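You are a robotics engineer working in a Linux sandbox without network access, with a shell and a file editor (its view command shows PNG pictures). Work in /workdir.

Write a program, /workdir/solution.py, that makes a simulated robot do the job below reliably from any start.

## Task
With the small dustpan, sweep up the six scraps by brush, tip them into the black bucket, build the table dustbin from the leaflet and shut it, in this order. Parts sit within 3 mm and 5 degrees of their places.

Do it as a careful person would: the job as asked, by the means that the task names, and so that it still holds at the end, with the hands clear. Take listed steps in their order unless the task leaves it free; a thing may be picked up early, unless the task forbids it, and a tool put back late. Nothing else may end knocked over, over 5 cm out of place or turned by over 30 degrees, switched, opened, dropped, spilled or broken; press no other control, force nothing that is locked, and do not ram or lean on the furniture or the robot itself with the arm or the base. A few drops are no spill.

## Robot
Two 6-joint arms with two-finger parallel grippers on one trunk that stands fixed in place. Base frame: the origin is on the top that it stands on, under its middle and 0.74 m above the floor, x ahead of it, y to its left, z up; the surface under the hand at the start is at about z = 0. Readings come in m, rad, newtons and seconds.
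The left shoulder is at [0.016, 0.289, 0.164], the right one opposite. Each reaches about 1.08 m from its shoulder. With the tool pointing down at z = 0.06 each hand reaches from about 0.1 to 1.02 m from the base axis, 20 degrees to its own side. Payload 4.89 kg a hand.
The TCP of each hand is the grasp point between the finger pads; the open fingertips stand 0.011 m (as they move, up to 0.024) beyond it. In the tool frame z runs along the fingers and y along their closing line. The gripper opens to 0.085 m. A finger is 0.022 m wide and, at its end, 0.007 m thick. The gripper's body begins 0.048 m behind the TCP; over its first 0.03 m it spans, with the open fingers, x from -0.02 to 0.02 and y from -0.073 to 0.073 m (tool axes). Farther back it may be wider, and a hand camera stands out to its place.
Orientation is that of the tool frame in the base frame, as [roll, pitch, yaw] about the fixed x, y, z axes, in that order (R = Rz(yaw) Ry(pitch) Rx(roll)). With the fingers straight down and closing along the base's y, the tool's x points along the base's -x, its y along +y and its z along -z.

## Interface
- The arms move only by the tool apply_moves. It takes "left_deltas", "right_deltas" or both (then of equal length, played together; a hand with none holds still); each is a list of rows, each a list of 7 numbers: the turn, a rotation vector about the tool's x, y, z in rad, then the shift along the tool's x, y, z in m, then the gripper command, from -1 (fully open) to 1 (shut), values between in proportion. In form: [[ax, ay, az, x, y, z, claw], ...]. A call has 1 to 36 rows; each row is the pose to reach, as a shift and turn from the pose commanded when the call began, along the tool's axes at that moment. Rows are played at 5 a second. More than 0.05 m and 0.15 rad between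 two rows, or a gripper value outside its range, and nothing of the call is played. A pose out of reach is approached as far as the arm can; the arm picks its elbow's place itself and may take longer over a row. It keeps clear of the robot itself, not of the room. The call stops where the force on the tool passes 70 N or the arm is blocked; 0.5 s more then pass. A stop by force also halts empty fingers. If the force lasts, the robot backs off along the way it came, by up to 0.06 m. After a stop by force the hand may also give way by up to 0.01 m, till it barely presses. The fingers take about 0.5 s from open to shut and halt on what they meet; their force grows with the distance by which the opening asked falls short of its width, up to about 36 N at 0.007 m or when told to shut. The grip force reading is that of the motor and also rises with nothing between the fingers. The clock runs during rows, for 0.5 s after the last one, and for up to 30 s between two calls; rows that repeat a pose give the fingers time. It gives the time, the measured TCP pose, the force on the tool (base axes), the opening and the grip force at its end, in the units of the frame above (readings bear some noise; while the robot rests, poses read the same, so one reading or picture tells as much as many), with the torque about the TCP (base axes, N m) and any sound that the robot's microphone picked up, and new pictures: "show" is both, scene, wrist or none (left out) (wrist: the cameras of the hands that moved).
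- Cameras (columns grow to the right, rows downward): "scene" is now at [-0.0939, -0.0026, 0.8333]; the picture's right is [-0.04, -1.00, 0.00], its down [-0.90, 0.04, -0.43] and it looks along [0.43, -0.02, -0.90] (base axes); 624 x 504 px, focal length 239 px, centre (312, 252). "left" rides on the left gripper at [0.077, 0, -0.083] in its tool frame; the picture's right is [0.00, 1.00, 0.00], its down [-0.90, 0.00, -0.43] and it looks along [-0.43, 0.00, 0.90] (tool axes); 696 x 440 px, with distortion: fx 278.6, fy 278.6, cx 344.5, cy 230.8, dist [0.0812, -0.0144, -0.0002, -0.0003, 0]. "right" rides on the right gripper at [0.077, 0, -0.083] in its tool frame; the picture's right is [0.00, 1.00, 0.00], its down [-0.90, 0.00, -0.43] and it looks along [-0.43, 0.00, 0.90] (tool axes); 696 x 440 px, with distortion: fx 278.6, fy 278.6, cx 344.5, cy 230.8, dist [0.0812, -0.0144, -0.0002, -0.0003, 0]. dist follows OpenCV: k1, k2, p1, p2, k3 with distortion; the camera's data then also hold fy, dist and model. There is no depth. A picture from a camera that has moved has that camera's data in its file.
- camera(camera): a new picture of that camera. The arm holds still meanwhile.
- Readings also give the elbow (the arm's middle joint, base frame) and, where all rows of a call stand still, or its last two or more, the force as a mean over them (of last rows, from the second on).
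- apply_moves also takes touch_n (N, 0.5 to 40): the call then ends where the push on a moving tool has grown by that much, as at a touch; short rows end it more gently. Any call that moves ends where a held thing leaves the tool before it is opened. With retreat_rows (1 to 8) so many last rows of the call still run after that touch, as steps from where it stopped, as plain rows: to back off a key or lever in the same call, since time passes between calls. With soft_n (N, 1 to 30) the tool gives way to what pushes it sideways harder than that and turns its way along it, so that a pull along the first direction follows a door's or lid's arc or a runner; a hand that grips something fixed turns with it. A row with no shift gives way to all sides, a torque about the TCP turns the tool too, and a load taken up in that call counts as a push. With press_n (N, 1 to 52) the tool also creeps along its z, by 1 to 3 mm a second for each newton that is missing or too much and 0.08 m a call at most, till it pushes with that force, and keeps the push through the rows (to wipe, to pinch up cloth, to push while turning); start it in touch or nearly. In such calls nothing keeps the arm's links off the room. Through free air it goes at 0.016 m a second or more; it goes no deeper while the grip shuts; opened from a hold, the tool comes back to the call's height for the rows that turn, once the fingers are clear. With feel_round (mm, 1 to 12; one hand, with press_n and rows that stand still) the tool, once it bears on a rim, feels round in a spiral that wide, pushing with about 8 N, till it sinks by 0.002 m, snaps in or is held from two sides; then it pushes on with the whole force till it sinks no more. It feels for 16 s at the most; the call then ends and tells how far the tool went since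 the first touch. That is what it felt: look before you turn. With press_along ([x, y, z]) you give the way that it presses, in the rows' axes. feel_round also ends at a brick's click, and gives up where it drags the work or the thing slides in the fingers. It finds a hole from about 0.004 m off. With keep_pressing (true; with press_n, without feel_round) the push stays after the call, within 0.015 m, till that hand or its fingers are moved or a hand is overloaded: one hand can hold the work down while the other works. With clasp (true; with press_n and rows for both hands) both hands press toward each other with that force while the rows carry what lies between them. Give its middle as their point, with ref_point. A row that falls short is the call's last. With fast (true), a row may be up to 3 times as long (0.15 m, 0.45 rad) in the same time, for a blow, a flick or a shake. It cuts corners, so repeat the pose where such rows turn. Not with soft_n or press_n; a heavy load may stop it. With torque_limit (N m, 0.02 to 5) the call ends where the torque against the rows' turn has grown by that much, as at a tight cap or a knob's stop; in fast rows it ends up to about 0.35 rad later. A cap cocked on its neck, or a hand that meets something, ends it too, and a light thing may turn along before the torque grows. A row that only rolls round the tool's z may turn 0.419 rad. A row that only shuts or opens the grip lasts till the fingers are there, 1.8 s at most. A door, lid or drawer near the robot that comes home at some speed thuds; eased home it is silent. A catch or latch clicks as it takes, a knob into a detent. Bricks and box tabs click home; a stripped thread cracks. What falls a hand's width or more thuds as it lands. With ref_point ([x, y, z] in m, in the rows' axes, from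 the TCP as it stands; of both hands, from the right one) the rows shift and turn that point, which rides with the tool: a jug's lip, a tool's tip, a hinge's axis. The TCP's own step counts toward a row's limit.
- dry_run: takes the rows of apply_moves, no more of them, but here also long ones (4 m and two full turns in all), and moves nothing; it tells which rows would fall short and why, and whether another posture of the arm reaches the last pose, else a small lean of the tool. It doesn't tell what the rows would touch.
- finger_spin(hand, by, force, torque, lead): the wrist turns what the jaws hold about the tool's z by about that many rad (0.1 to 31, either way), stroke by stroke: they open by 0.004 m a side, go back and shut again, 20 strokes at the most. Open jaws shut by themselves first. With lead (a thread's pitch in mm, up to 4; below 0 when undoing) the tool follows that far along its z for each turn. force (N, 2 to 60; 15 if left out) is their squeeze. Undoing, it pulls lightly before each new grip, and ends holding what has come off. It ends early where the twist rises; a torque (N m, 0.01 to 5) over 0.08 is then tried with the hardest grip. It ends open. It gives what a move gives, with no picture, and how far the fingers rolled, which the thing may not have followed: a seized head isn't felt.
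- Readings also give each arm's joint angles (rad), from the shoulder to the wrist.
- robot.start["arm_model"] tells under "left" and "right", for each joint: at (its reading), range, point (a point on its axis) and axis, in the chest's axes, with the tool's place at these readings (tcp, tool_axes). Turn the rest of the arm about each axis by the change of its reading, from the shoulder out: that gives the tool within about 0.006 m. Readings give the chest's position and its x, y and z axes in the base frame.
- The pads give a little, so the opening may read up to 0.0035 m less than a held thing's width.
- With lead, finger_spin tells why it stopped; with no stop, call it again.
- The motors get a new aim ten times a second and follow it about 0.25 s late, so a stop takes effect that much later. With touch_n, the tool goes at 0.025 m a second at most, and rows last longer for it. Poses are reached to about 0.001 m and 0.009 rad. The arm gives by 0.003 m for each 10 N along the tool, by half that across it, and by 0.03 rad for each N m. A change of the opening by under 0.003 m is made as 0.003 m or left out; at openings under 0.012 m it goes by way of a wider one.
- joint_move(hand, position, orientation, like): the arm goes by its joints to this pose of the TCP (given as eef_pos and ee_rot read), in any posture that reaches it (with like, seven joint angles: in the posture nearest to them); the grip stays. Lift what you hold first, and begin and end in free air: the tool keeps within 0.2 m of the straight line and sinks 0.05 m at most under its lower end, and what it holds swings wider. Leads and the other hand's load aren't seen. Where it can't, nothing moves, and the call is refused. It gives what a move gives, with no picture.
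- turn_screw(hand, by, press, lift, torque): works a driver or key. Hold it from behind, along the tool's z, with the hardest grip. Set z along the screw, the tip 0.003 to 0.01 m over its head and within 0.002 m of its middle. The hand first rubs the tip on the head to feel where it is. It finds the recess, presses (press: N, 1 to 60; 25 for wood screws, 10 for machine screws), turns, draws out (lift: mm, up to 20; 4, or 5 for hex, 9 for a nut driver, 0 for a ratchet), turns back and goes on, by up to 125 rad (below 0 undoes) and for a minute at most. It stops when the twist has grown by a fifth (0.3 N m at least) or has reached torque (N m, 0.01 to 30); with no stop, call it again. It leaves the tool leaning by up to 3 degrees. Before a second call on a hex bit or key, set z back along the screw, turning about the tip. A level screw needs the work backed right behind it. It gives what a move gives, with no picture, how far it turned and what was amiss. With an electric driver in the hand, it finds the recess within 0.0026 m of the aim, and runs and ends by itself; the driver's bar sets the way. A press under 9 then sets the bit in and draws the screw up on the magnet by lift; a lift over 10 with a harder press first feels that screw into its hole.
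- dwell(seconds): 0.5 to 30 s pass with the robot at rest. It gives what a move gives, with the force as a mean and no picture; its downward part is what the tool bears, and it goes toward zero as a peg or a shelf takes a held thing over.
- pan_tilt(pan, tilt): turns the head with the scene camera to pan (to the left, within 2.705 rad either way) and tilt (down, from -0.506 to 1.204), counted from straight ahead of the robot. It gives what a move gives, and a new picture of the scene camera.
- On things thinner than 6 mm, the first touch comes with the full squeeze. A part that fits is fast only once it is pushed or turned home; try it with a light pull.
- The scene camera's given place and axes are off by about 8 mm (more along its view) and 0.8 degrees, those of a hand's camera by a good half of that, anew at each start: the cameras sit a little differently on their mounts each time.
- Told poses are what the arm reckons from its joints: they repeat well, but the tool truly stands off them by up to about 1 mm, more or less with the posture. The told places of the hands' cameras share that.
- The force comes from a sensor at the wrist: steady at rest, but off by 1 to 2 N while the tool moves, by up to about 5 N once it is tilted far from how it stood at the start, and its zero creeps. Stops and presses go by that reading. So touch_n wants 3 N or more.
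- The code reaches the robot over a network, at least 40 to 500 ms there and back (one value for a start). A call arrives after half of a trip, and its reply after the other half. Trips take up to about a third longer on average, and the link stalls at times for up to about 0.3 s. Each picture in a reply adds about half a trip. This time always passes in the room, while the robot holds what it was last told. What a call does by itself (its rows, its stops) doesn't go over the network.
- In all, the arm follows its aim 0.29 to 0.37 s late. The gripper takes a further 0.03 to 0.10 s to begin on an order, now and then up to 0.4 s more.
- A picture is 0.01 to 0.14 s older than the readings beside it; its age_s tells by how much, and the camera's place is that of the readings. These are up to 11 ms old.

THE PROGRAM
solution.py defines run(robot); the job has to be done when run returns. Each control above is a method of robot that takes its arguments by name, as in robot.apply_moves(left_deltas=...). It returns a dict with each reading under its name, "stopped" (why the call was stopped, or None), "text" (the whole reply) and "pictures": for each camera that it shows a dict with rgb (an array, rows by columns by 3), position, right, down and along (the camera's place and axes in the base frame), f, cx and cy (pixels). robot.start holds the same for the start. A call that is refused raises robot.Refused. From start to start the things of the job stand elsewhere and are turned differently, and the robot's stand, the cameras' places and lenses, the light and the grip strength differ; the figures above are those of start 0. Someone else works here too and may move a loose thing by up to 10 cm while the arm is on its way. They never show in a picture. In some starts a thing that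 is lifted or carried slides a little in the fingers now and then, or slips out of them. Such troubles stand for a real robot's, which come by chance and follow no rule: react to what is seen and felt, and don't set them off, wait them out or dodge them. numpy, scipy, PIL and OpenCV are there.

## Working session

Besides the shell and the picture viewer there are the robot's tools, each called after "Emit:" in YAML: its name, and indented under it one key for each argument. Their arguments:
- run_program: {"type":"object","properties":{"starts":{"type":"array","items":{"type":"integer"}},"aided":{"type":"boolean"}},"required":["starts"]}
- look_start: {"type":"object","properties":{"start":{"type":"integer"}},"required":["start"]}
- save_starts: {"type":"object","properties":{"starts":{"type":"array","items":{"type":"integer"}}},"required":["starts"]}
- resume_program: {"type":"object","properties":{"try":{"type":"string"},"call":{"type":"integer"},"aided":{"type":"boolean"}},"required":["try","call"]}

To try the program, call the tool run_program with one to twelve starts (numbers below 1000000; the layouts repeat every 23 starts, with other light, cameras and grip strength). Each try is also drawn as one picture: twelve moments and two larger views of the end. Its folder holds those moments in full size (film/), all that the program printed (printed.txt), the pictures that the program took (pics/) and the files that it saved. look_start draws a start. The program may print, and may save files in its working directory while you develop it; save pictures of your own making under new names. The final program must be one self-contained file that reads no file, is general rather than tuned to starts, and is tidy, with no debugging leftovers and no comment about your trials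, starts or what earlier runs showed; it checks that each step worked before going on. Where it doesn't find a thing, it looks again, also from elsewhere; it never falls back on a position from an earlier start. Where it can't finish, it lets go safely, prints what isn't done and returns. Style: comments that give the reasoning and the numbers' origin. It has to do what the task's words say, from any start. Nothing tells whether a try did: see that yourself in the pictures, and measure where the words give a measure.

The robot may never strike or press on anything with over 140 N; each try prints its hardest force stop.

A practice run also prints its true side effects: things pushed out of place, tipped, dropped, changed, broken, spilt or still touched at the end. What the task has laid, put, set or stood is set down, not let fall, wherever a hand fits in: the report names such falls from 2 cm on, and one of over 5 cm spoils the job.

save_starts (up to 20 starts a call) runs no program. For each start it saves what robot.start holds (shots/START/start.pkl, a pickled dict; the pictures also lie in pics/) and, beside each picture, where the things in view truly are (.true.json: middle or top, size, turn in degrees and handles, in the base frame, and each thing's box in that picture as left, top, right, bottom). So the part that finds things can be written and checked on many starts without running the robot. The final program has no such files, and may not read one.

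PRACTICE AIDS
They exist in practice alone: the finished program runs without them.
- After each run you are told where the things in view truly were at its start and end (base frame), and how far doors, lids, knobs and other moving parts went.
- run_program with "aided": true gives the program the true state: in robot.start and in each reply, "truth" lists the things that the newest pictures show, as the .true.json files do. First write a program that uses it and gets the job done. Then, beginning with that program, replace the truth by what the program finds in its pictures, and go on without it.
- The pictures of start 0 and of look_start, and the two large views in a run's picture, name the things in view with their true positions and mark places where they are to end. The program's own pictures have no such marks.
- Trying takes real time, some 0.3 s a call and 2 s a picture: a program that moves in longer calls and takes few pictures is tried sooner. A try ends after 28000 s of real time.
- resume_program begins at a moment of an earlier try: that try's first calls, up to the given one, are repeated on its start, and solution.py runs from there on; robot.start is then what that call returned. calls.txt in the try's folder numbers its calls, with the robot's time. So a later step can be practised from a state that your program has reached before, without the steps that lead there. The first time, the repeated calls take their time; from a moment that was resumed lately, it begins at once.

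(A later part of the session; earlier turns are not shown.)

View /workdir/pics/t.png

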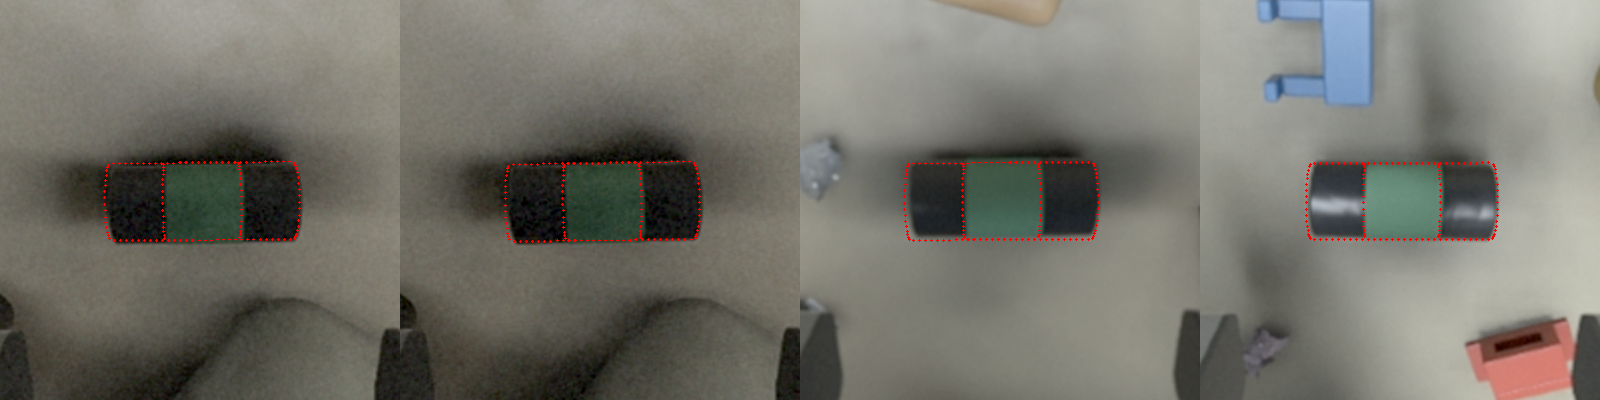

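```bash
cd /workdir && wc -l src/*.py && cat dev/cfg.json && ls && ls dev && cat dev/ed.py dev/r.sh lg
```

```text
   118 src/10_geometry.py
   149 src/20_body.py
   106 src/30_rig.py
   113 src/40_shapes.py
    62 src/41_parts.py
   241 src/50_sight.py
    43 src/52_calibration.py
   215 src/54_search.py
    83 src/56_grasps.py
   193 src/60_mover.py
   183 src/62_watcher.py
   434 src/64_handler.py
   285 src/70_sweep.py
   226 src/80_build.py
    25 src/90_run.py
  2476 total
{"skip": [1], "cap": 2000, "resume": {"exp": "/workdir/dev/e_jam.py", "do": "\nside(); go([(0,-28,.5)]); upd('base'); back()\ndef f1(): go([(0,-70,.5)]); rows([(0,-50,.5),(0,-20,.5),(0,-14,1),(0,-14,1)])\ndef f2(): go([(0,-75,.5)]); rows([(0,-60,.5),(0,-14,.5),(0,-14,.5),(0,-14,.5)])\ndef w2(): go([(0,-40,.5)]); rows([(a,y,.5) for a,y in zip([-7,7]*6,np.linspace(-34,-16,12))]+[(0,-16,.5)]*2)\nfor tag,f in [('f1',f1),('f2',f2),('w2',w2)]:\n    f(); m=upd(tag)\n    if m<0.003: break\n    back()\n"}}NOTES.md
build.py
dev
layouts.py
lg
pics
plotlay.py
runs
shots
solution.py
src
start0
all.sh
ba.py
base0.py
bound.pkl
cal
cal0.pkl
cam0.py
cfg.json
col.py
crop.py
d1.py
d1b.py
d2.py
d3.py
do.py
dry1.py
dry2.py
dry3.py
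e1.py
e2.py
e3.py
e4.py
e5.py
e_dry.py
e_jam.py
ed.py
fake.py
fitself.py
fitself2.py
fitself3.py
fl.py
h1.py
h2.py
h3.py
h4.py
h5.py
kin0.py
lib.py
lk.py
meas.py
mem.txt
mont.py
o3
o7
out
ov.py
plot.py
pp.py
queue.json
r.sh
s1.py
s2.py
s3.py
s4.py
s5.py
show.py
siftcal.py
st.py
sv.py
t1.py
t2.py
t3.py
t4.py
t5.py
tune.py
tune2.py
why.py
x_a.py
x_lab.py
x_log.py
x_survey.py
def sub(f,a,b):
    import glob
    f=glob.glob('/workdir/src/%s*'%f)[0] if f.isdigit() else f
    s=open(f).read(); assert s.count(a)==1,(f,a,s.count(a)); open(f,'w').write(s.replace(a,b))
r () 
{ 
    W=${4:-150} ./lg 048_start$1 | awk -F'[][ ]+' -v a=$2 -v b=$3 '$2>=a && $2<=b' | grep -v "RAISE\|\] lose\|\] find" | sed 's/^\[ *\([0-9]*\) *[0-9]*\]/\1/';
    echo
}
#!/bin/bash
cat /workdir/runs/${1:-$(ls /workdir/runs | tail -1)}/log.txt | sed 's/stopped in row.*tool got/TOUCH/; s/true-mid/T/; s/  */ /g' | grep -v -E "feel .* False|\] grip " | cut -c1-${W:-170}
```

```bash
cd /workdir && cat src/70_sweep.py src/90_run.py
```

```text
# ---------------------------------------------------------------------------------------
# Sweeping. The pan stands on the table before the scraps. Strokes are given in the pan's
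# frame, as rows of x, y and heading of the brush; heading 0 leads straight into the pan.
# ---------------------------------------------------------------------------------------

SCRAPS, SCRAP_RADIUS = 6, 0.009
BRISTLES = np.array([0.0385, 0.014])      # half their width and depth
MOUTH, DEEPEST = -0.03, 0.042             # where the brush runs straight from, and where it stops


def strokes_from(starts, headings):
    """Strokes that curve from these starts to the pan's mouth and then run straight in."""
    mouth, t = np.array([0, MOUTH]), np.linspace(0, 1, 40)[:, None, None]
    starts = np.minimum(starts, (np.inf, MOUTH - 0.015))
    handle = 0.4 * norm(mouth - starts)[:, None]
    second, third = starts + handle * np.column_stack([-np.sin(headings), np.cos(headings)]), mouth - handle * (0, 1)
    curve = (1 - t) ** 3 * starts + 3 * t * (1 - t) ** 2 * second + 3 * t * t * (1 - t) * third + t ** 3 * mouth
    places = np.concatenate([curve, np.linspace(mouth, (0, DEEPEST), 19)[1:, None] + 0 * starts])
    way = np.gradient(places, axis=0)
    return np.dstack([places, np.arctan2(-way[..., 0], way[..., 1])]).transpose(1, 0, 2)


def bearing_of(scraps):
    """The heading that pushes scraps toward the pan's mouth."""
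    return np.arctan2(scraps[:, 0], np.maximum(-scraps[:, 1], 0.02))


def strokes_for(scraps, turned=1.0, back=0.04, aside=0.0):
    """A stroke for each scrap, which begins so far behind it."""
    headings = bearing_of(scraps) * turned
    sine, cosine = np.sin(headings), np.cos(headings)
    return strokes_from(scraps + np.column_stack([back * sine + aside * cosine, aside * sine - back * cosine]), headings)


def brush_poses(pan, stroke):
    """The bristles skim the table, and rise with the 3 mm of the pan's ramp."""
    return np.array([pan @ flat(x, y, heading, np.interp(y, (-0.017, 0.005), (0.0005, 0.004))) for x, y, heading in stroke])


def beside_brush(spots, rows):
    """Where spots (stroke, spot, xy) lie across and along the brush, and those two directions."""
    side = np.column_stack([np.cos(rows[:, 2]), np.sin(rows[:, 2])])[:, None]
    ahead = side[..., ::-1] * (-1, 1)
    return dot(spots - rows[:, None, :2], side), dot(spots - rows[:, None, :2], ahead), side, ahead


def brushed(spots, strokes):
    """Where scraps (stroke, scrap, xy) end up, if they are discs that the brush and each other push."""
    for rows in strokes.transpose(1, 0, 2):
        across, along, side, ahead = beside_brush(spots, rows)
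        forward, sideways = BRISTLES[1] + SCRAP_RADIUS - along, BRISTLES[0] + SCRAP_RADIUS - np.abs(across)
        met = (forward > 0) & (along > -BRISTLES[1]) & (sideways > 0)
        glancing = sideways < 0.8 * SCRAP_RADIUS
        spots = spots + (met * ~glancing * forward)[..., None] * ahead + (met * glancing * sideways * np.sign(across))[..., None] * side
        between = spots[:, :, None] - spots[:, None]
        spots = spots + (between * (np.maximum(2 * SCRAP_RADIUS / (norm(between) + 1e-6) - 1, 0) / 2)[..., None]).sum(2)
    return spots


def work_left(spots):
    """About how many more strokes' worth each scrap is. One that is wider of the middle than
    0.046 m at the lip fouls the pan's wall, and one beside the pan is lost for this round."""
    x, y = np.abs(spots[..., 0]), spots[..., 1]
    wide = np.maximum(x - 0.025 - 0.6 * np.maximum(MOUTH - y, 0), 0)
    return np.where((y > 0.03) & (x < 0.046), 0, 1 + 30 * np.minimum(wide, 0.05) + 2 * ((y > -0.012) & (x > 0.046)))


def floor_of(pan, view):
    floor = apply(pan.pose, np.mgrid[-0.048:0.0485:MM, 0.024:0.094:MM, 0.005:0.006].T[0])
    shown = ~hidden(floor.reshape(-1, 3), view.camera[:3, 3], [pan] + view.fingers).reshape(floor.shape[:2])
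    return sample(view.tones, view.pixels(floor)), shown & view.inside(view.pixels(floor))


BLOT = 9


def blot_on(pan, view):
    tones, shown = floor_of(pan, view)
    return 0


class Sweeper(Handler):
    """Sweeps the scraps into the pan and tips them into the bucket."""

    def scraps(self):
        return [thing for thing in self.things if thing.name == "scrap"]

    def litter(self, views, middle, size, least):
        return Chart(views, middle, size, 0.002).litter(self.table, self.in_sight(*self.scraps()), least)

    def look_for_scraps(self, spot, count, pan=None):
        """Looks closely at the table round a spot, and notes the scraps that lie there now, and
        where the pan stands, which a stroke may have shoved."""
        views = self.look_at(spot, 0.27, count, (15, 30, 45))
        if not views:
            return
        if pan and not self.follow_up(pan, views, ON_TABLE, least=SURE):
            self.find(pan)
        found = [place for place in self.litter(views, spot[:2], 0.4, 0.6) if norm(place - spot) < 0.17]
        self.things = self.others(*[scrap for scrap in self.scraps() if norm(scrap.pose[:3, 3] - spot) < 0.17])
        self.things += [Thing("scrap", SCRAP, shift(*place)) for place in found]

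    def find_scraps(self, views):
        """Whatever looks like a scrap in pictures of the whole table gets a closer look."""
        self.things = self.others(*self.scraps())
        suspects = np.array(self.litter(views, self.table.pose[:2, 3], (0.78, 1.28), 0.55)).reshape(-1, 3)
        for _ in range(6):
            if len(suspects) and len(self.scraps()) < SCRAPS:
                spot = suspects[norm(suspects - suspects[0]) < 0.14].mean(0)
                self.look_for_scraps(spot, 3)
                suspects = suspects[norm(suspects - spot) > 0.14]

    def pan_places(self, heap):
        """Where the pan could stand for a heap of scraps: a cost, its pose, poses that the brush
        would pass through and the loose things that are in the way of either."""
        pan, brush = self.named("pan"), self.named("brush")
        things = self.others(pan, brush, *self.scraps())
        for heading, gap, aside in itertools.product(np.arange(0, 360, 15) * DEG, (0.035, 0.06), (0, -0.02, 0.02)):
            spots = apply(turn(z=-heading), heap)
            pose = turn(z=heading) @ shift((spots[:, 0].min() + spots[:, 0].max()) / 2 + aside, spots[:, 1].max() + gap)
            spots, under = apply(inverse(pose), heap)[:, :2], apply(pose, PAN.skin)
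            on_table = (np.abs(apply(inverse(self.table.pose), under)[:, :2]) < (0.39, 0.64)).all()
            if not on_table or distance_to([brush] + self.scraps(), under, 0.02).min() < 0.008 or from_feet(under).min() < 0.015:
                continue
            # Beside the robot's feet a scrap has to be taken with the end of the brush.
            keys = []
            for spot in spots:
                options = [brush_poses(pose, strokes_for(spot[None], aside=off)[0, :40:13]) for off in (0, -0.022, 0.022)]
                keys += [poses for poses in options if from_feet(carried(poses, BRUSH.skin[::3])).min() > 0.008][:1]
            if keys:
                cost = 0.5 * work_left(spots).sum() + np.abs(bearing_of(spots)).max() + 3 * (len(spots) - len(keys))
                keys = np.concatenate(keys + [brush_poses(pose, [(0, DEEPEST, 0)])])
                swept = np.concatenate([under, carried(keys, BRUSH.skin[::3]).reshape(-1, 3)])
                met = [thing for thing in things if distance_to([thing], swept, 0.02).min() < 0.008]
                if all(thing.loose for thing in met):
                    yield cost + sum(0.4 + 8 * thing.shape.radius for thing in met), pose, keys, met

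    def plan_sweep(self, heap):
        """The best of the pan's places at which the hands can work: its pose, the brush's tracks
        and the things to be cleared away. None, if there is none."""
        pan, brush = self.named("pan"), self.named("brush")
        least, best = np.inf, None
        for cost, pose, keys, met in sorted(self.pan_places(heap), key=lambda place: place[0]):
            tracks = [Track(np.array([shift(z=0.04) @ keys[0], *keys]) @ turn(z=flip), False, 0) for flip in FLIPS]
            for thing, use, moved in ((pan, [lowering(pose)], []), (brush, tracks, [(pan, pose)])):
                with self.supposing(moved, met + self.scraps()):
                    cost += self.effort(thing, use) if cost < least else 0
            if cost < least:
                least, best = cost, (pose, tracks, met)
        return best

    def tipping(self, bucket):
        """The tracks that tip the pan over a long wall of a bucket at this pose. The lip, 110 mm
        wide, stays 7 mm over the mouth of 112 by 92 mm, and a little short of its middle."""
        return [Track([bucket @ flat(0, 0, flip, 0.121 + height) @ shift(y=0.01) @ turn(x=angle * DEG) for angle, height in
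                       ((-8, 0.035), (0, 0.004), (15, 0), (30, 0), (45, 0), (60, 0), (72, 0))], False, 0) for flip in FLIPS]

    def ready_bucket(self):
        """Moves the bucket if the pan cannot be tipped into it where it stands."""
        pan, bucket = self.named("pan"), self.named("bucket")

        def effort(pose):
            with self.supposing([(bucket, pose)], self.scraps()):
                tracks = [track for track in self.tipping(pose)
                          if distance_to(self.others(pan, bucket), carried(np.array(track.poses), PAN.skin), 0.03).min() > 0.01]
                return self.effort(pan, tracks) if tracks else np.inf

        if effort(bucket.pose) > DETOUR + 1:
            places = sorted(((effort(pose), pose) for pose in self.free_places(bucket, near=np.array([0.35, 0.1, 0]), count=6)),
                            key=lambda place: place[0])
            if np.isinf(places[0][0]):
                raise NoWay("there is no place for the bucket at which the pan could be tipped")
            self.bring(bucket, [lowering(pose, cost=cost) for cost, pose in places[:8] if np.isfinite(cost)])

    def stroke(self, hand, flip):
        """Makes the stroke that promises to leave the least work. Returns whether there was one."""
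        pan, brush = self.named("pan"), self.load[hand]
        spots = apply(inverse(pan.pose), [scrap.pose[:3, 3] for scrap in self.scraps()])[:, :2]
        near = spots[(norm(spots) < 0.3) & (spots[:, 1] < 0.01)]
        if not len(near):
            return False
        count = 500
        strokes = strokes_for(near[RANDOM.integers(len(near), size=count)], *RANDOM.uniform((0, 0.032, -0.028), (1.8, 0.06, 0.028), (count, 3)).T)
        # The brush must come down beside the scraps, for it flicks away one that it lands on.
        across, along = beside_brush(spots[None], strokes[:, 0])[:2]
        strokes = strokes[outside(np.abs(across) - BRISTLES[0], np.abs(along) - BRISTLES[1]).min(1) > SCRAP_RADIUS + 0.007]
        # The scraps' places are known to some 3 mm, so each stroke is tried on several guesses.
        left = np.mean([work_left(brushed(spots + RANDOM.normal(0, 0.003, spots.shape) + 0 * strokes[:, :1, :2], strokes)).sum(1)
                        for _ in range(4)], 0)
        cost = left + 0.25 * np.abs(np.diff(strokes[..., 2])).sum(1)
        things, load = self.others(brush, *self.scraps()), self.load_points(hand)
        for i in [i for i in np.argsort(cost) if left[i] < work_left(spots).sum() - 0.3][:80]:
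            tools = brush_poses(pan.pose, strokes[i]) @ turn(z=flip) @ inverse(self.hold[hand])
            before = np.concatenate([[shift(z=0.035) @ tools[0]], tools[:40:3]])
            if (self.slack(hand, tools[::3], self.gap(hand), things, WORK).min() > 0
                    and distance_to(things, carried(before, load), 0.02).min() > 0.005 and from_feet(carried(before, load)).min() > 0.005):
                try:
                    self.travel(hand, before[0], then=tools[::8])
                except NoWay:
                    continue
                self.check_load(hand, self.look(hand))
                tools = brush_poses(pan.pose, strokes[i]) @ turn(z=flip) @ inverse(self.hold[hand])
                # Bristles that are a few mm too high wedge a scrap against the lip, so the table is felt for.
                self.glide(hand, shift(z=0.006) @ tools[0], 0.2)
                if self.feel(hand, shift(z=-0.005) @ tools[0], MM, 3):
                    tools = shift(z=self.pose(hand)[2, 3] + 0.0005 - tools[0][2, 3]) @ tools
                self.glide(hand, tools[0], 0.2)
                self.follow(hand, tools[1:], 0.2)
                # Backing off first frees the bristles, so that they lift no scrap.
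                self.glide(hand, pan.pose @ shift(0, -0.012, 0.002) @ inverse(pan.pose) @ tools[-1], 0.15)
                self.glide(hand, shift(z=0.06) @ self.pose(hand), 0.3)
                return True
        return False

    def brush_in(self, tracks, whim):
        """Strokes and looks in turn, for as long as that gets scraps into the pan."""
        pan, brush = self.named("pan"), self.named("brush")
        way = self.take(brush, tracks, whim)
        flip = math.pi * (way.track is tracks[1])
        for _ in range(10):
            self.look_for_scraps(apply(pan.pose, (0, -0.08, 0)), 2, pan)
            if not self.scraps() or not self.stroke(way.hand, flip):
                break
        self.stow(brush)

    def tip(self, whim):
        pan, bucket = self.named("pan"), self.named("bucket")
        way = self.take(pan, self.tipping(bucket.pose), whim)
        hand, poses = way.hand, np.array(way.track.poses)
        self.travel(hand, poses[0] @ inverse(self.hold[hand]), then=poses @ inverse(self.hold[hand]))
        view, before = self.look(hand), bucket.pose.copy()
        self.check_load(hand, view)
        if not self.follow_up(bucket, [view], ON_TABLE):
            self.lose(bucket)
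            raise Trouble("the bucket is not where it was")
        tools = bucket.pose @ inverse(before) @ poses @ inverse(self.hold[hand])
        # A shake along the pan's floor loosens what still clings.
        shake = shift(*0.008 * poses[-1][:3, 1]) @ tools[-1]
        for _ in range(3):
            self.follow(hand, lines(tools), 0.35)
            self.play(hand, [shake, tools[-1]] * 3 + [tools[-1]] * 2)
            self.follow(hand, lines(tools[::-1]), 0.7)
            view = self.look(hand)
            self.check_load(hand, view)
            if blot_on(pan, view) < BLOT:
                return
        raise Stuck("something stays in the pan")

    def set_up(self, _):
        """Clears the way to a heap of scraps and sets the pan before it. Returns the brush's tracks."""
        pan, brush = self.named("pan"), self.named("brush")
        self.catch_up()
        spots = np.array([scrap.pose[:3, 3] for scrap in self.scraps()])
        together = norm(spots[:, None] - spots) < 0.16
        plan = next(filter(None, map(self.plan_sweep, [spots[together[together.sum(1).argmax()]], *spots[:, None]])), None)
        if not plan:
            raise NoWay("there is no place from which to sweep the scraps up")
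        pose, tracks, blockers = plan
        self.reserved["sweeping"] = [pan.twin(pose)] + [brush.twin(key) for key in tracks[0].poses]
        for thing in blockers:
            self.put_aside(thing)
        self.bring(pan, [lowering(pose)])
        self.ready_bucket()
        return tracks

    def survey(self):
        self.find_scraps(super().survey())

    def sweep(self):
        if not self.scraps():
            self.find_scraps(self.scan())
        if not self.scraps():
            raise Stuck("no scraps are to be seen")
        for _ in range(5):
            tracks = self.persist(self.set_up)
            self.persist(functools.partial(self.brush_in, tracks))
            self.persist(self.tip)
            self.stow(self.named("pan"))
            del self.reserved["sweeping"]
            self.find_scraps(self.scan())
            if not self.scraps():
                return
        raise Stuck(f"{len(self.scraps())} scraps are still on the table")


def steps_of(job):
    return {"find the things": job.survey,
            "sweep the scraps into the bucket": job.sweep,
            "lay the plinth": lambda: job.persist(lambda _: job.lay_plinth()),
            "lay the rolls in": job.lay_rolls,
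            "lay the pod in": job.lay_pod,
            "click the shell on": job.fit_shell,
            "hang the bucket in": job.hang_bucket,
            "lay the hoop on": job.lay_hoop,
            "click the collar on": job.fit_collar,
            **{f"click the {name} on": functools.partial(job.fit_clip, name) for name in TENONS},
            "shut the lid": lambda: job.persist(job.shut_lid, 3),
            "put the tools back": job.tidy_up}


def run(robot):
    job = Builder(robot)
    steps = steps_of(job)
    try:
        for what, step in list(steps.items()):
            step()
            del steps[what]
    except (Trouble, Stuck) as trouble:
        print(f"Stopped: {trouble}. Not done: {'; '.join(steps)}.")
    job.stand_clear()
```

```bash
cd /workdir && cat src/64_handler.py
```

```text
# ---------------------------------------------------------------------------------------
# Taking things up and putting them down.
# ---------------------------------------------------------------------------------------

# The poses that a thing is to go through, whether it is let go at the last one, and a cost.
Track = collections.namedtuple("Track", "poses lets_go cost")
Way = collections.namedtuple("Way", "cost hand grasp track")
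BACK = 0.07          # from how far a hand comes along its fingers, and looks first
LETTING_GO = 0.007   # by how much the fingers open to let go
HOVER = 0.025        # how far over its seat's rim a thing waits while the hand looks
DETOUR = 2.0         # the cost of setting a thing down on the way, to take it anew
# Doubts about a held thing, along and about the tool's axes: as it was gripped, and after a slide.
SNUG, SLID = (0.001, 0.0005, 0.0002, 0.02, 0.02, 0.005), (0.005, 0.001, 0.005, 0.04, 0.12, 0.02)


def lowering(goal, entry=0.0, cost=0.0):
    """The track straight down to a goal, for a thing that meets its seat this far above it."""
    return Track([shift(z=height) @ goal for height in (entry + HOVER, entry / 2 + 0.008, 0)], True, cost)


class Handler(Watcher):
    """Chooses hand and grasp for each purpose. Where none will do, it first clears away what
    is in the way, or sets the thing down elsewhere to take it anew."""

    def __init__(self, robot):
        super().__init__(robot)
        self.reserved = {}      # places that must stay free, as lists of twins of things
        self.grasp = {hand: None for hand in HANDS}
        self.gripped = {hand: None for hand in HANDS}     # the hold, as it was gripped or after its last slide
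        self.origin = {hand: None for hand in HANDS}      # where a hand's load was taken from
        self.homes = {}         # where the tools stood before the robot took them

    def costs(self, thing, hand, grasps, track, coming=False):
        """What it costs to hold a thing by each of these grasps along a track; infinite where
        the robot has no room. A hand that is coming is opened wider than one that lets go."""
        if not grasps:
            return np.zeros(0)
        poses, widths, openings = (np.array(column) for column in list(zip(*grasps))[:3])
        trials = [(pose, 0, widths) for pose in track.poses]
        if track.lets_go:
            trials = [(track.poses[-1], back, openings if coming else widths + LETTING_GO)
                      for back in (0, 0.012, 0.035, BACK)] + trials
        least, alive, things = np.full(len(grasps), 0.005), np.arange(len(grasps)), self.others(thing)
        for pose, back, _ in trials:
            alive = alive[joints(hand, pose @ poses[alive] @ shift(z=-back))[1] > 0] if len(alive) else alive
        for pose, back, gaps in trials:
            if len(alive):
                tools = pose @ poses[alive] @ shift(z=-back)
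                # The low shoulder must also keep off the thing itself.
                centres, radii = arm_balls(hand, tools, joints(hand, tools)[0])
                own = distance_to([thing.twin(pose)], centres[:, LOWER_ARM], 0.09) - radii[LOWER_ARM] - 0.015
                slack = np.minimum(self.slack(hand, tools, gaps[alive], things, WORK).min(1), own.min(1))
                least[alive] = np.minimum(least[alive], slack)
                alive = alive[slack > 0]
        tools = track.poses[-1] @ poses[alive]
        costs = np.full(len(grasps), np.inf)
        costs[alive] = (track.cost + 0.8 * lean_of(tools) ** 2 + 80 * (0.005 - least[alive])
                        + norm(tools[:, :3, 3] - SHOULDER * MIRROR[hand]) ** 2)
        return costs

    def holds(self, thing, tracks, coming=False):
        """For each empty hand, the grasps that suit one of the tracks."""
        found = {}
        for hand in HANDS:
            grasps = [] if self.load[hand] else grasps_of(thing.name)
            costs = np.min([self.costs(thing, hand, grasps, track, coming) for track in tracks], 0)
            found[hand] = [grasps[i] for i in np.flatnonzero(np.isfinite(costs))]
        return found

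    def ways(self, thing, tracks, whim=0.0):
        """The ways to take a thing from where it is along one of the tracks, the best first.
        With a whim, chance has a say, so that a way that failed is not tried over and over."""
        ways = []
        for hand, grasps in self.holds(thing, [lowering(thing.pose)], coming=True).items():
            taking = self.costs(thing, hand, grasps, lowering(thing.pose), coming=True) + [grasp.cost for grasp in grasps]
            for track in tracks if grasps else ():
                costs = taking + self.costs(thing, hand, grasps, track) + whim * RANDOM.random(len(grasps))
                ways += [Way(costs[i], hand, grasps[i], track) for i in np.argsort(costs)[:3] if np.isfinite(costs[i])]
        return sorted(ways, key=lambda way: way.cost)

    def has_room(self, thing, hand, grasp, track):
        """Whether the other arm can keep out of the way while a hand takes a thing along a track."""
        load = apply(inverse(thing.pose @ grasp.pose), thing.points())
        busy = thinned(figure(hand, np.array(track.poses) @ grasp.pose, grasp.opening, load))
        return not self.in_the_way(OTHER[hand], busy) or bool(self.parkings(OTHER[hand], busy))

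    def best_way(self, thing, tracks, whim=0.0):
        """The best way for which there is room, and a route from the thing to the track; or None."""
        here = lowering(thing.pose)
        for way in self.ways(thing, tracks, whim)[:8]:
            _, hand, grasp, track = way
            if self.has_room(thing, hand, grasp, track) and self.has_room(thing, hand, grasp, here) and self.route(
                    hand, here.poses[0] @ grasp.pose, track.poses[0] @ grasp.pose, grasp.width, self.others(thing),
                    apply(inverse(thing.pose @ grasp.pose), thing.points())):
                return way
        return None

    def effort(self, thing, tracks):
        """The cost of taking a thing along one of the tracks, if need be after a detour."""
        if way := self.best_way(thing, tracks):
            return way.cost
        for hand, track in itertools.product(HANDS, tracks):
            costs = self.costs(thing, hand, grasps_of(thing.name), track)
            if np.isfinite(costs.min()) and self.has_room(thing, hand, grasps_of(thing.name)[costs.argmin()], track):
                return 1 + DETOUR + costs.min()
        return np.inf

    @contextlib.contextmanager
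    def supposing(self, moved=(), gone=()):
        """For planning: some things stand at other poses for the time being, and some are gone."""
        things, poses = self.things, [(thing, thing.pose.copy()) for thing, _ in moved]
        self.things = self.others(*gone)
        try:
            for thing, pose in moved:
                thing.put(pose)
            yield
        finally:
            self.things = things
            for thing, pose in poses:
                thing.put(pose)

    def blockers(self, thing, test):
        """The fewest loose things that have to go for a test to succeed; none, if that would not help."""
        found = sorted((other for other in self.others(thing) if other.loose), key=lambda other: -other.shape.radius)
        for other in [None] + found:
            fewer = [blocker for blocker in found if blocker is not other]
            with self.supposing(gone=fewer):
                if test():
                    found = fewer
                elif other is None:
                    return []
        return found

    def free_places(self, thing, rests=None, near=None, count=8):
        """Poses, the best first, in which a thing would stand well clear of the others and of the
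        places kept free: so many for each of its rests and eight headings."""
        cell, near = 0.01, thing.middle() if near is None else near
        spots = np.moveaxis(np.mgrid[-0.1:0.8:cell, -0.75:0.75:cell, 0:1][..., 0], 0, -1)
        room = np.minimum(-outside(*(np.abs(apply(inverse(self.table.pose), spots)[..., :2]) - (0.38, 0.62)).transpose(2, 0, 1)),
                          from_feet(spots) - 0.06)
        for other in self.in_sight(thing) + [twin for twins in self.reserved.values() for twin in twins]:
            # A hand needs more room beside a tall thing.
            room = np.minimum(room, other.room(spots) - 0.2 * min(other.shape.high[2], 0.15))
        # Close to an arm's base, only the other arm can reach a thing.
        remote = norm(spots - near) + 3 * np.maximum(0.2 - from_feet(spots), 0)
        places, reach = [], math.ceil(thing.shape.radius / cell) + 1
        for rest, eighth in itertools.product(rests or [self.attitude(thing)], range(-3, 5)):
            turned = turn(z=yaw_of(thing.pose @ inverse(rest)) + eighth * math.pi / 4) @ rest
            outline = np.rint(apply(turned, thing.shape.skin)[:, 1::-1] / cell).astype("i4") + reach
            covered = cv2.fillConvexPoly(np.zeros((2 * reach + 1,) * 2, "u1"), cv2.convexHull(outline), 1)
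            spare = ndimage.minimum_filter(room, footprint=covered, mode="constant")
            cost = np.where(spare > 0.008, remote + 8 * np.maximum(0.05 - spare, 0) + 0.01 * abs(eighth), np.inf)
            for _ in range(count):
                best = np.unravel_index(cost.argmin(), cost.shape)
                if np.isfinite(cost[best]):
                    places.append((cost[best], shift(*spots[best]) @ turned))
                    cost[norm(spots - spots[best]) < 0.07] = np.inf
        return [pose for _, pose in sorted(places, key=lambda place: place[0])]

    def attitude(self, thing):
        """The thing's attitude of rest that is nearest to how it lies or hangs."""
        return max(KINDS[thing.name].rests, key=lambda rest: rest[2, :3] @ thing.pose[2, :3])

    def stage(self, thing, tracks, starts, ends, hops=3):
        """Where to set a thing down with one of the first grasps, to take it along the tracks with one
        of the second. Failing that, places from which it can be brought to such a place."""
        found, onward = [], []
        for pose in self.free_places(thing, KINDS[thing.name].rests, near=np.array([0.33, 0.3 * thing.middle()[1], 0]), count=5):
            track = lowering(pose)
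            taking = min(self.costs(thing, hand, ends[hand], track, True).min(initial=np.inf) for hand in HANDS)
            if np.isfinite(taking):
                onward.append(track._replace(cost=taking))
                putting = min(self.costs(thing, hand, starts[hand], track).min(initial=np.inf) for hand in HANDS)
                if np.isfinite(putting):
                    found.append(track._replace(cost=putting + taking + norm(pose[:2, 3] - thing.pose[:2, 3])))
            if len(found) >= 16:
                break

        def leading_on(stages, count):
            def leads_on(stage):
                with self.supposing([(thing, stage.poses[-1])]):
                    return self.best_way(thing, tracks)
            return list(itertools.islice(filter(leads_on, stages), count))

        if stages := leading_on(sorted(found, key=lambda stage: stage.cost), 4):
            return stages
        # The three best places in each attitude stand for all of them.
        attitudes = collections.defaultdict(list)
        for stage in sorted(onward, key=lambda stage: stage.cost) if hops > 1 else ():
            attitudes[tuple(stage.poses[-1][2, :3].round(1))].append(stage)
        onward = [stage for stages in attitudes.values() for stage in leading_on(stages[:8], 3)]
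        return onward and self.stage(thing, onward, starts, self.holds(thing, onward), hops - 1)

    def take(self, thing, tracks, whim=0.0, depth=0):
        """Picks a thing up in a way that suits one of the tracks, and returns that way."""
        for _ in range(5):
            self.catch_up()
            if thing.name in TENONS and thing not in self.inspected:
                self.inspect(thing)
            if way := self.best_way(thing, tracks, whim):
                self.pick(thing, way)
                return way
            if depth > 2:
                break
            here = [lowering(thing.pose)]
            starts, ends = self.holds(thing, here, coming=True), self.holds(thing, tracks)
            if any(starts.values()) and any(ends.values()) and (stages := self.stage(thing, tracks, starts, ends)):
                self.bring(thing, stages, depth=3)
                continue
            blockers = self.blockers(thing, lambda: self.best_way(thing, tracks))
            if not any(starts.values()):
                blockers = blockers or self.blockers(thing, lambda: any(self.holds(thing, here, True).values()))
            if not blockers:
                break
            self.reserved[thing] = [thing.twin(track.poses[-1]) for track in here + tracks[:1]]
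            try:
                for blocker in blockers:
                    self.put_aside(blocker, depth + 1)
            finally:
                del self.reserved[thing]
        raise NoWay(f"no hand can take the {thing.name} as it is needed")

    def pick(self, thing, way):
        """Looks at the thing from just before it, and then grips and lifts it."""
        hand, grasp = way.hand, way.grasp
        self.travel(hand, thing.pose @ grasp.pose @ shift(z=-BACK), then=[thing.pose @ grasp.pose])
        self.grip(hand, grasp.opening)
        for _ in range(3):
            before = thing.pose.copy()
            if not self.follow_up(thing, [self.look(hand)], ON_TABLE):
                self.lose(thing)
                raise Trouble(f"the {thing.name} is not where it was")
            tool = thing.pose @ grasp.pose
            if self.slack(hand, line(tool @ shift(z=-BACK), tool, 0.01), grasp.opening, self.others(thing), WORK).min() < -0.003:
                raise Trouble(f"the {thing.name} lies too near another thing for this grasp")
            if apart(before @ grasp.pose, tool)[0] < 0.003 and apart(before, thing.pose)[1] < 0.05:
                break
            self.glide(hand, tool @ shift(z=-BACK))
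        self.glide(hand, tool @ shift(z=-0.04))
        touched = self.feel(hand, tool)
        if touched and apart(self.pose(hand), tool)[0] > 0.002:
            self.give_up_grip(hand, thing, grasp, "the fingers met something on their way to")
        # The pads give, so that the opening reads up to 3.5 mm less than the width.
        if not max(grasp.width - 0.0045, grasp.width / 3) < self.grip(hand, 0) < grasp.width + 0.003:
            self.give_up_grip(hand, thing, grasp, "the fingers did not close as they should on")
        # Closing centres the thing between the pads; across that it stays where it was.
        offset = (inverse(self.pose(hand)) @ tool)[:3, 3] * (1, 0, 1)
        if thing.name in ("pan", "brush") and thing not in self.homes:
            self.homes[thing] = thing.pose.copy()
            self.reserved[thing.name] = [thing.twin()]
        self.load[hand], self.hold[hand] = thing, shift(*offset) @ inverse(grasp.pose)
        self.grasp[hand], self.gripped[hand], self.origin[hand] = grasp, self.hold[hand], thing.pose.copy()
        self.glide(hand, shift(z=0.025) @ self.pose(hand), 0.15)
        self.check_load(hand, self.look(hand))

    def give_up_grip(self, hand, thing, grasp, reason):
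        self.grip(hand, grasp.opening)
        self.glide(hand, self.pose(hand) @ shift(z=-BACK), 0.2)
        self.lose(thing)
        raise Trouble(f"{reason} the {thing.name}")

    def gripping(self, hand):
        return self.gap(hand) > max(self.grasp[hand].width - 0.0045, self.grasp[hand].width / 3)

    def check_load(self, hand, view):
        """Sees how a held thing sits. One picture tells the distance of a small thing only to some 2 mm,
        so each look starts anew from the hold as it was gripped, whose depth is known from the table.
        That the thing has slid is believed only if it suits the picture clearly better."""
        thing, tool = self.load[hand], view.fingers[0].pose
        if not self.gripping(hand):
            raise Trouble(f"the {thing.name} has slipped out of the fingers")
        fits = []
        for doubt in (SNUG, SLID):
            thing.put(tool @ self.gripped[hand])
            share, _ = fit(thing, [view], self.in_sight(), doubt, tool @ shift(z=tip_reach(self.gap(hand)) - 0.006))
            fits.append((share, inverse(tool) @ thing.pose))
        snug, slid = fits
        share, hold = slid if slid[0] > snug[0] + 0.14 else snug
        if share >= THERE:
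            self.hold[hand] = hold
        thing.put(tool @ self.hold[hand])
        if share < THERE:
            raise Trouble(f"the {thing.name} is not seen in the fingers as it was gripped")
        if hold is slid[1]:
            self.gripped[hand] = hold

    def aim(self, hand, track, base, guide):
        """Holds the thing over a track on a base, by pictures that show both. Returns the track as it
        lies now, and the motion from the base's axis to that of the guide, which may be off-centre."""
        thing, poses, aside = self.load[hand], np.array(track.poses), np.eye(4)
        for _ in range(3):
            view = self.look(hand)
            self.check_load(hand, view)
            if base:
                before = base.pose.copy()
                if not self.follow_up(base, [view], ON_BIN, least=SURE) and not self.follow_up(base, [view], ON_TABLE):
                    self.lose(base)
                    raise Trouble("the bin is not where it was")
                poses = base.pose @ inverse(before) @ poses
            if guide:
                self.follow_up(guide, [view], (0.001, 0.001, 0, 0, 0, 0.015))
                aside = flat(*guide.pose[:2, 3], wrap(yaw_of(guide.pose) - yaw_of(base.pose), math.pi)) @ shift(*-base.pose[:2, 3])
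            distance, angle = apart(thing.pose, aside @ poses[0])
            if distance < 0.003 and angle < 0.04:
                break
            self.glide(hand, aside @ poses[0] @ inverse(self.hold[hand]))
        return track._replace(poses=poses), aside

    def put(self, hand, track, base=None, guide=None):
        """Lowers the held thing along a track and lets go. With a base, the track is one on it, and
        the guide is a loose part of the base over which the thing has to go first."""
        thing = self.load[hand]
        self.travel(hand, track.poses[0] @ inverse(self.hold[hand]), then=[track.poses[-1] @ inverse(self.hold[hand])])
        # After a miss it is tried a little aside: first along the tool's x, where a picture errs most.
        for x, y in np.array([(0, 0), (1.3, 0), (-1.3, 0), (0, 1.3), (0, -1.3)]) * MM:
            track, aside = self.aim(hand, track, base, guide)
            rim, goal = shift(z=-HOVER) @ track.poses[0], track.poses[-1]
            beside = shift(*apply(turn(z=yaw_of(self.pose(hand) @ DOWN)), (x, y, 0)))
            way = [shift(z=0.006) @ aside @ rim] + [shift(z=-0.004) @ aside @ rim, shift(z=-0.006) @ rim] * bool(guide)
            tools = beside @ np.array(way + [shift(z=-0.004) @ goal]) @ inverse(self.hold[hand])
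            self.glide(hand, tools[0], 0.2)
            if base:      # a second, short move takes out what the first one missed
                self.glide(hand, tools[0], 0.2)
            for tool in tools[1:]:
                if self.feel(hand, tool, 0.002):
                    break
            seated = goal[2, 3] + (min(0.004, (rim - goal)[2, 3] - 0.002) if base else 0.006)
            if seated < thing.pose[2, 3] < rim[2, 3] - 0.002:      # it has glanced off the rim
                self.feel(hand, tools[-1], 0.002)
            if thing.pose[2, 3] < seated:
                self.let_go(hand, goal)
                return
            self.glide(hand, shift(z=track.poses[0][2, 3] - thing.pose[2, 3]) @ self.pose(hand), 0.2)
        raise Trouble(f"the {thing.name} does not go down into its place")

    def let_go(self, hand, goal):
        thing, self.load[hand] = self.load[hand], None
        # Fingers that bear on something would drag it as they open.
        self.play(hand, [shift(z=0.0005) @ self.pose(hand)])
        self.grip(hand, self.grasp[hand].width + LETTING_GO)
        self.follow(hand, np.array([self.pose(hand) @ shift(z=-back) for back in (0.015, BACK)]), 0.25)
        thing.put(goal)

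    def bring(self, thing, tracks, depth=0):
        """Takes a thing to a place on the table, and sees that it stands there."""
        def once(whim):
            way = self.take(thing, tracks, whim, depth)
            self.put(way.hand, way.track)
            if not self.follow_up(thing, [self.look(way.hand)], ON_TABLE):
                self.lose(thing)
                raise Trouble(f"the {thing.name} did not stay where it was put")
        self.persist(once)

    def put_aside(self, thing, depth=0):
        places = [pose for pose in self.free_places(thing, count=6) if apart(pose, thing.pose)[0] > 0.05]
        if not places:
            raise NoWay(f"there is no free place for the {thing.name}")
        self.bring(thing, [lowering(pose, cost=i / 40) for i, pose in enumerate(places[:32])], depth)

    def persist(self, step, tries=5):
        """Repeats a step until it works, emptying the hands in between."""
        for attempt in range(tries):
            try:
                return step(0.25 * attempt)
            except Trouble as trouble:
                print(f"Trouble: {trouble}.")
                self.empty_hands()
                if attempt == tries - 1 or isinstance(trouble, NoWay) and attempt > 0:
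                    raise

    def empty_hands(self):
        """Sets down what the hands hold; what they have lost is to be looked for."""
        for hand in HANDS:
            thing = self.load[hand]
            if thing and self.gripping(hand):
                self.set_down(hand)
            if thing:
                self.load[hand] = None
                thing.put(flat(*thing.middle()[:2], yaw_of(thing.pose)) @ self.attitude(thing))
                self.lose(thing)

    def set_down(self, hand):
        """Lowers the held thing onto the table, if it can be where it was taken from."""
        thing, grasp = self.load[hand], self.grasp[hand]._replace(pose=inverse(self.hold[hand]))
        origin = self.origin[hand]
        on_table = apply(origin, thing.shape.skin)[:, 2].min() < 0.003
        for pose in [origin] * int(on_table) + self.free_places(thing, count=20):
            track = lowering(pose)
            if np.isfinite(self.costs(thing, hand, [grasp], track)[0]):
                with contextlib.suppress(NoWay):
                    self.travel(hand, track.poses[0] @ grasp.pose, then=[pose @ grasp.pose])
                    self.feel(hand, shift(z=-0.01) @ pose @ grasp.pose, 0.002)
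                    return self.let_go(hand, pose)
        raise Stuck(f"there is no place to set the {thing.name} down")

    def put_back(self, tool):
        """Returns a tool to where it stood, if need be by way of another grasp."""
        tracks = [lowering(self.homes[tool] @ turn(z=yaw), cost=abs(yaw)) for yaw in (0, -0.2, 0.2)]
        for hand in HANDS:
            if self.load[hand] is tool:
                if np.isfinite(self.costs(tool, hand, [self.grasp[hand]], tracks[0])[0]):
                    self.put(hand, tracks[0])
                    if not self.follow_up(tool, [self.look(hand)], ON_TABLE):
                        self.lose(tool)
                self.empty_hands()
        if tool in self.missing or not self.at_home(tool):
            self.bring(tool, tracks)

    def stow(self, tool):
        """A tool that cannot go back to its place just now can still do so at the end."""
        try:
            self.put_back(tool)
        except Trouble as trouble:
            print(f"Trouble: {trouble}.")
            self.empty_hands()

    def at_home(self, tool):
        """The task allows 5 cm and 30 degrees; half of that counts here."""
        return same_place(tool.name, tool.pose, self.homes[tool], 0.025, 15 * DEG)

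    def tidy_up(self):
        for tool in self.homes:
            if not self.at_home(tool):
                self.put_back(tool)

    def stand_clear(self):
        """Ends with empty hands, well away from the work."""
        with contextlib.suppress(Trouble, Stuck):
            self.empty_hands()
        for hand in HANDS:
            with contextlib.suppress(Trouble):
                self.travel(hand, WAITING[hand])
```

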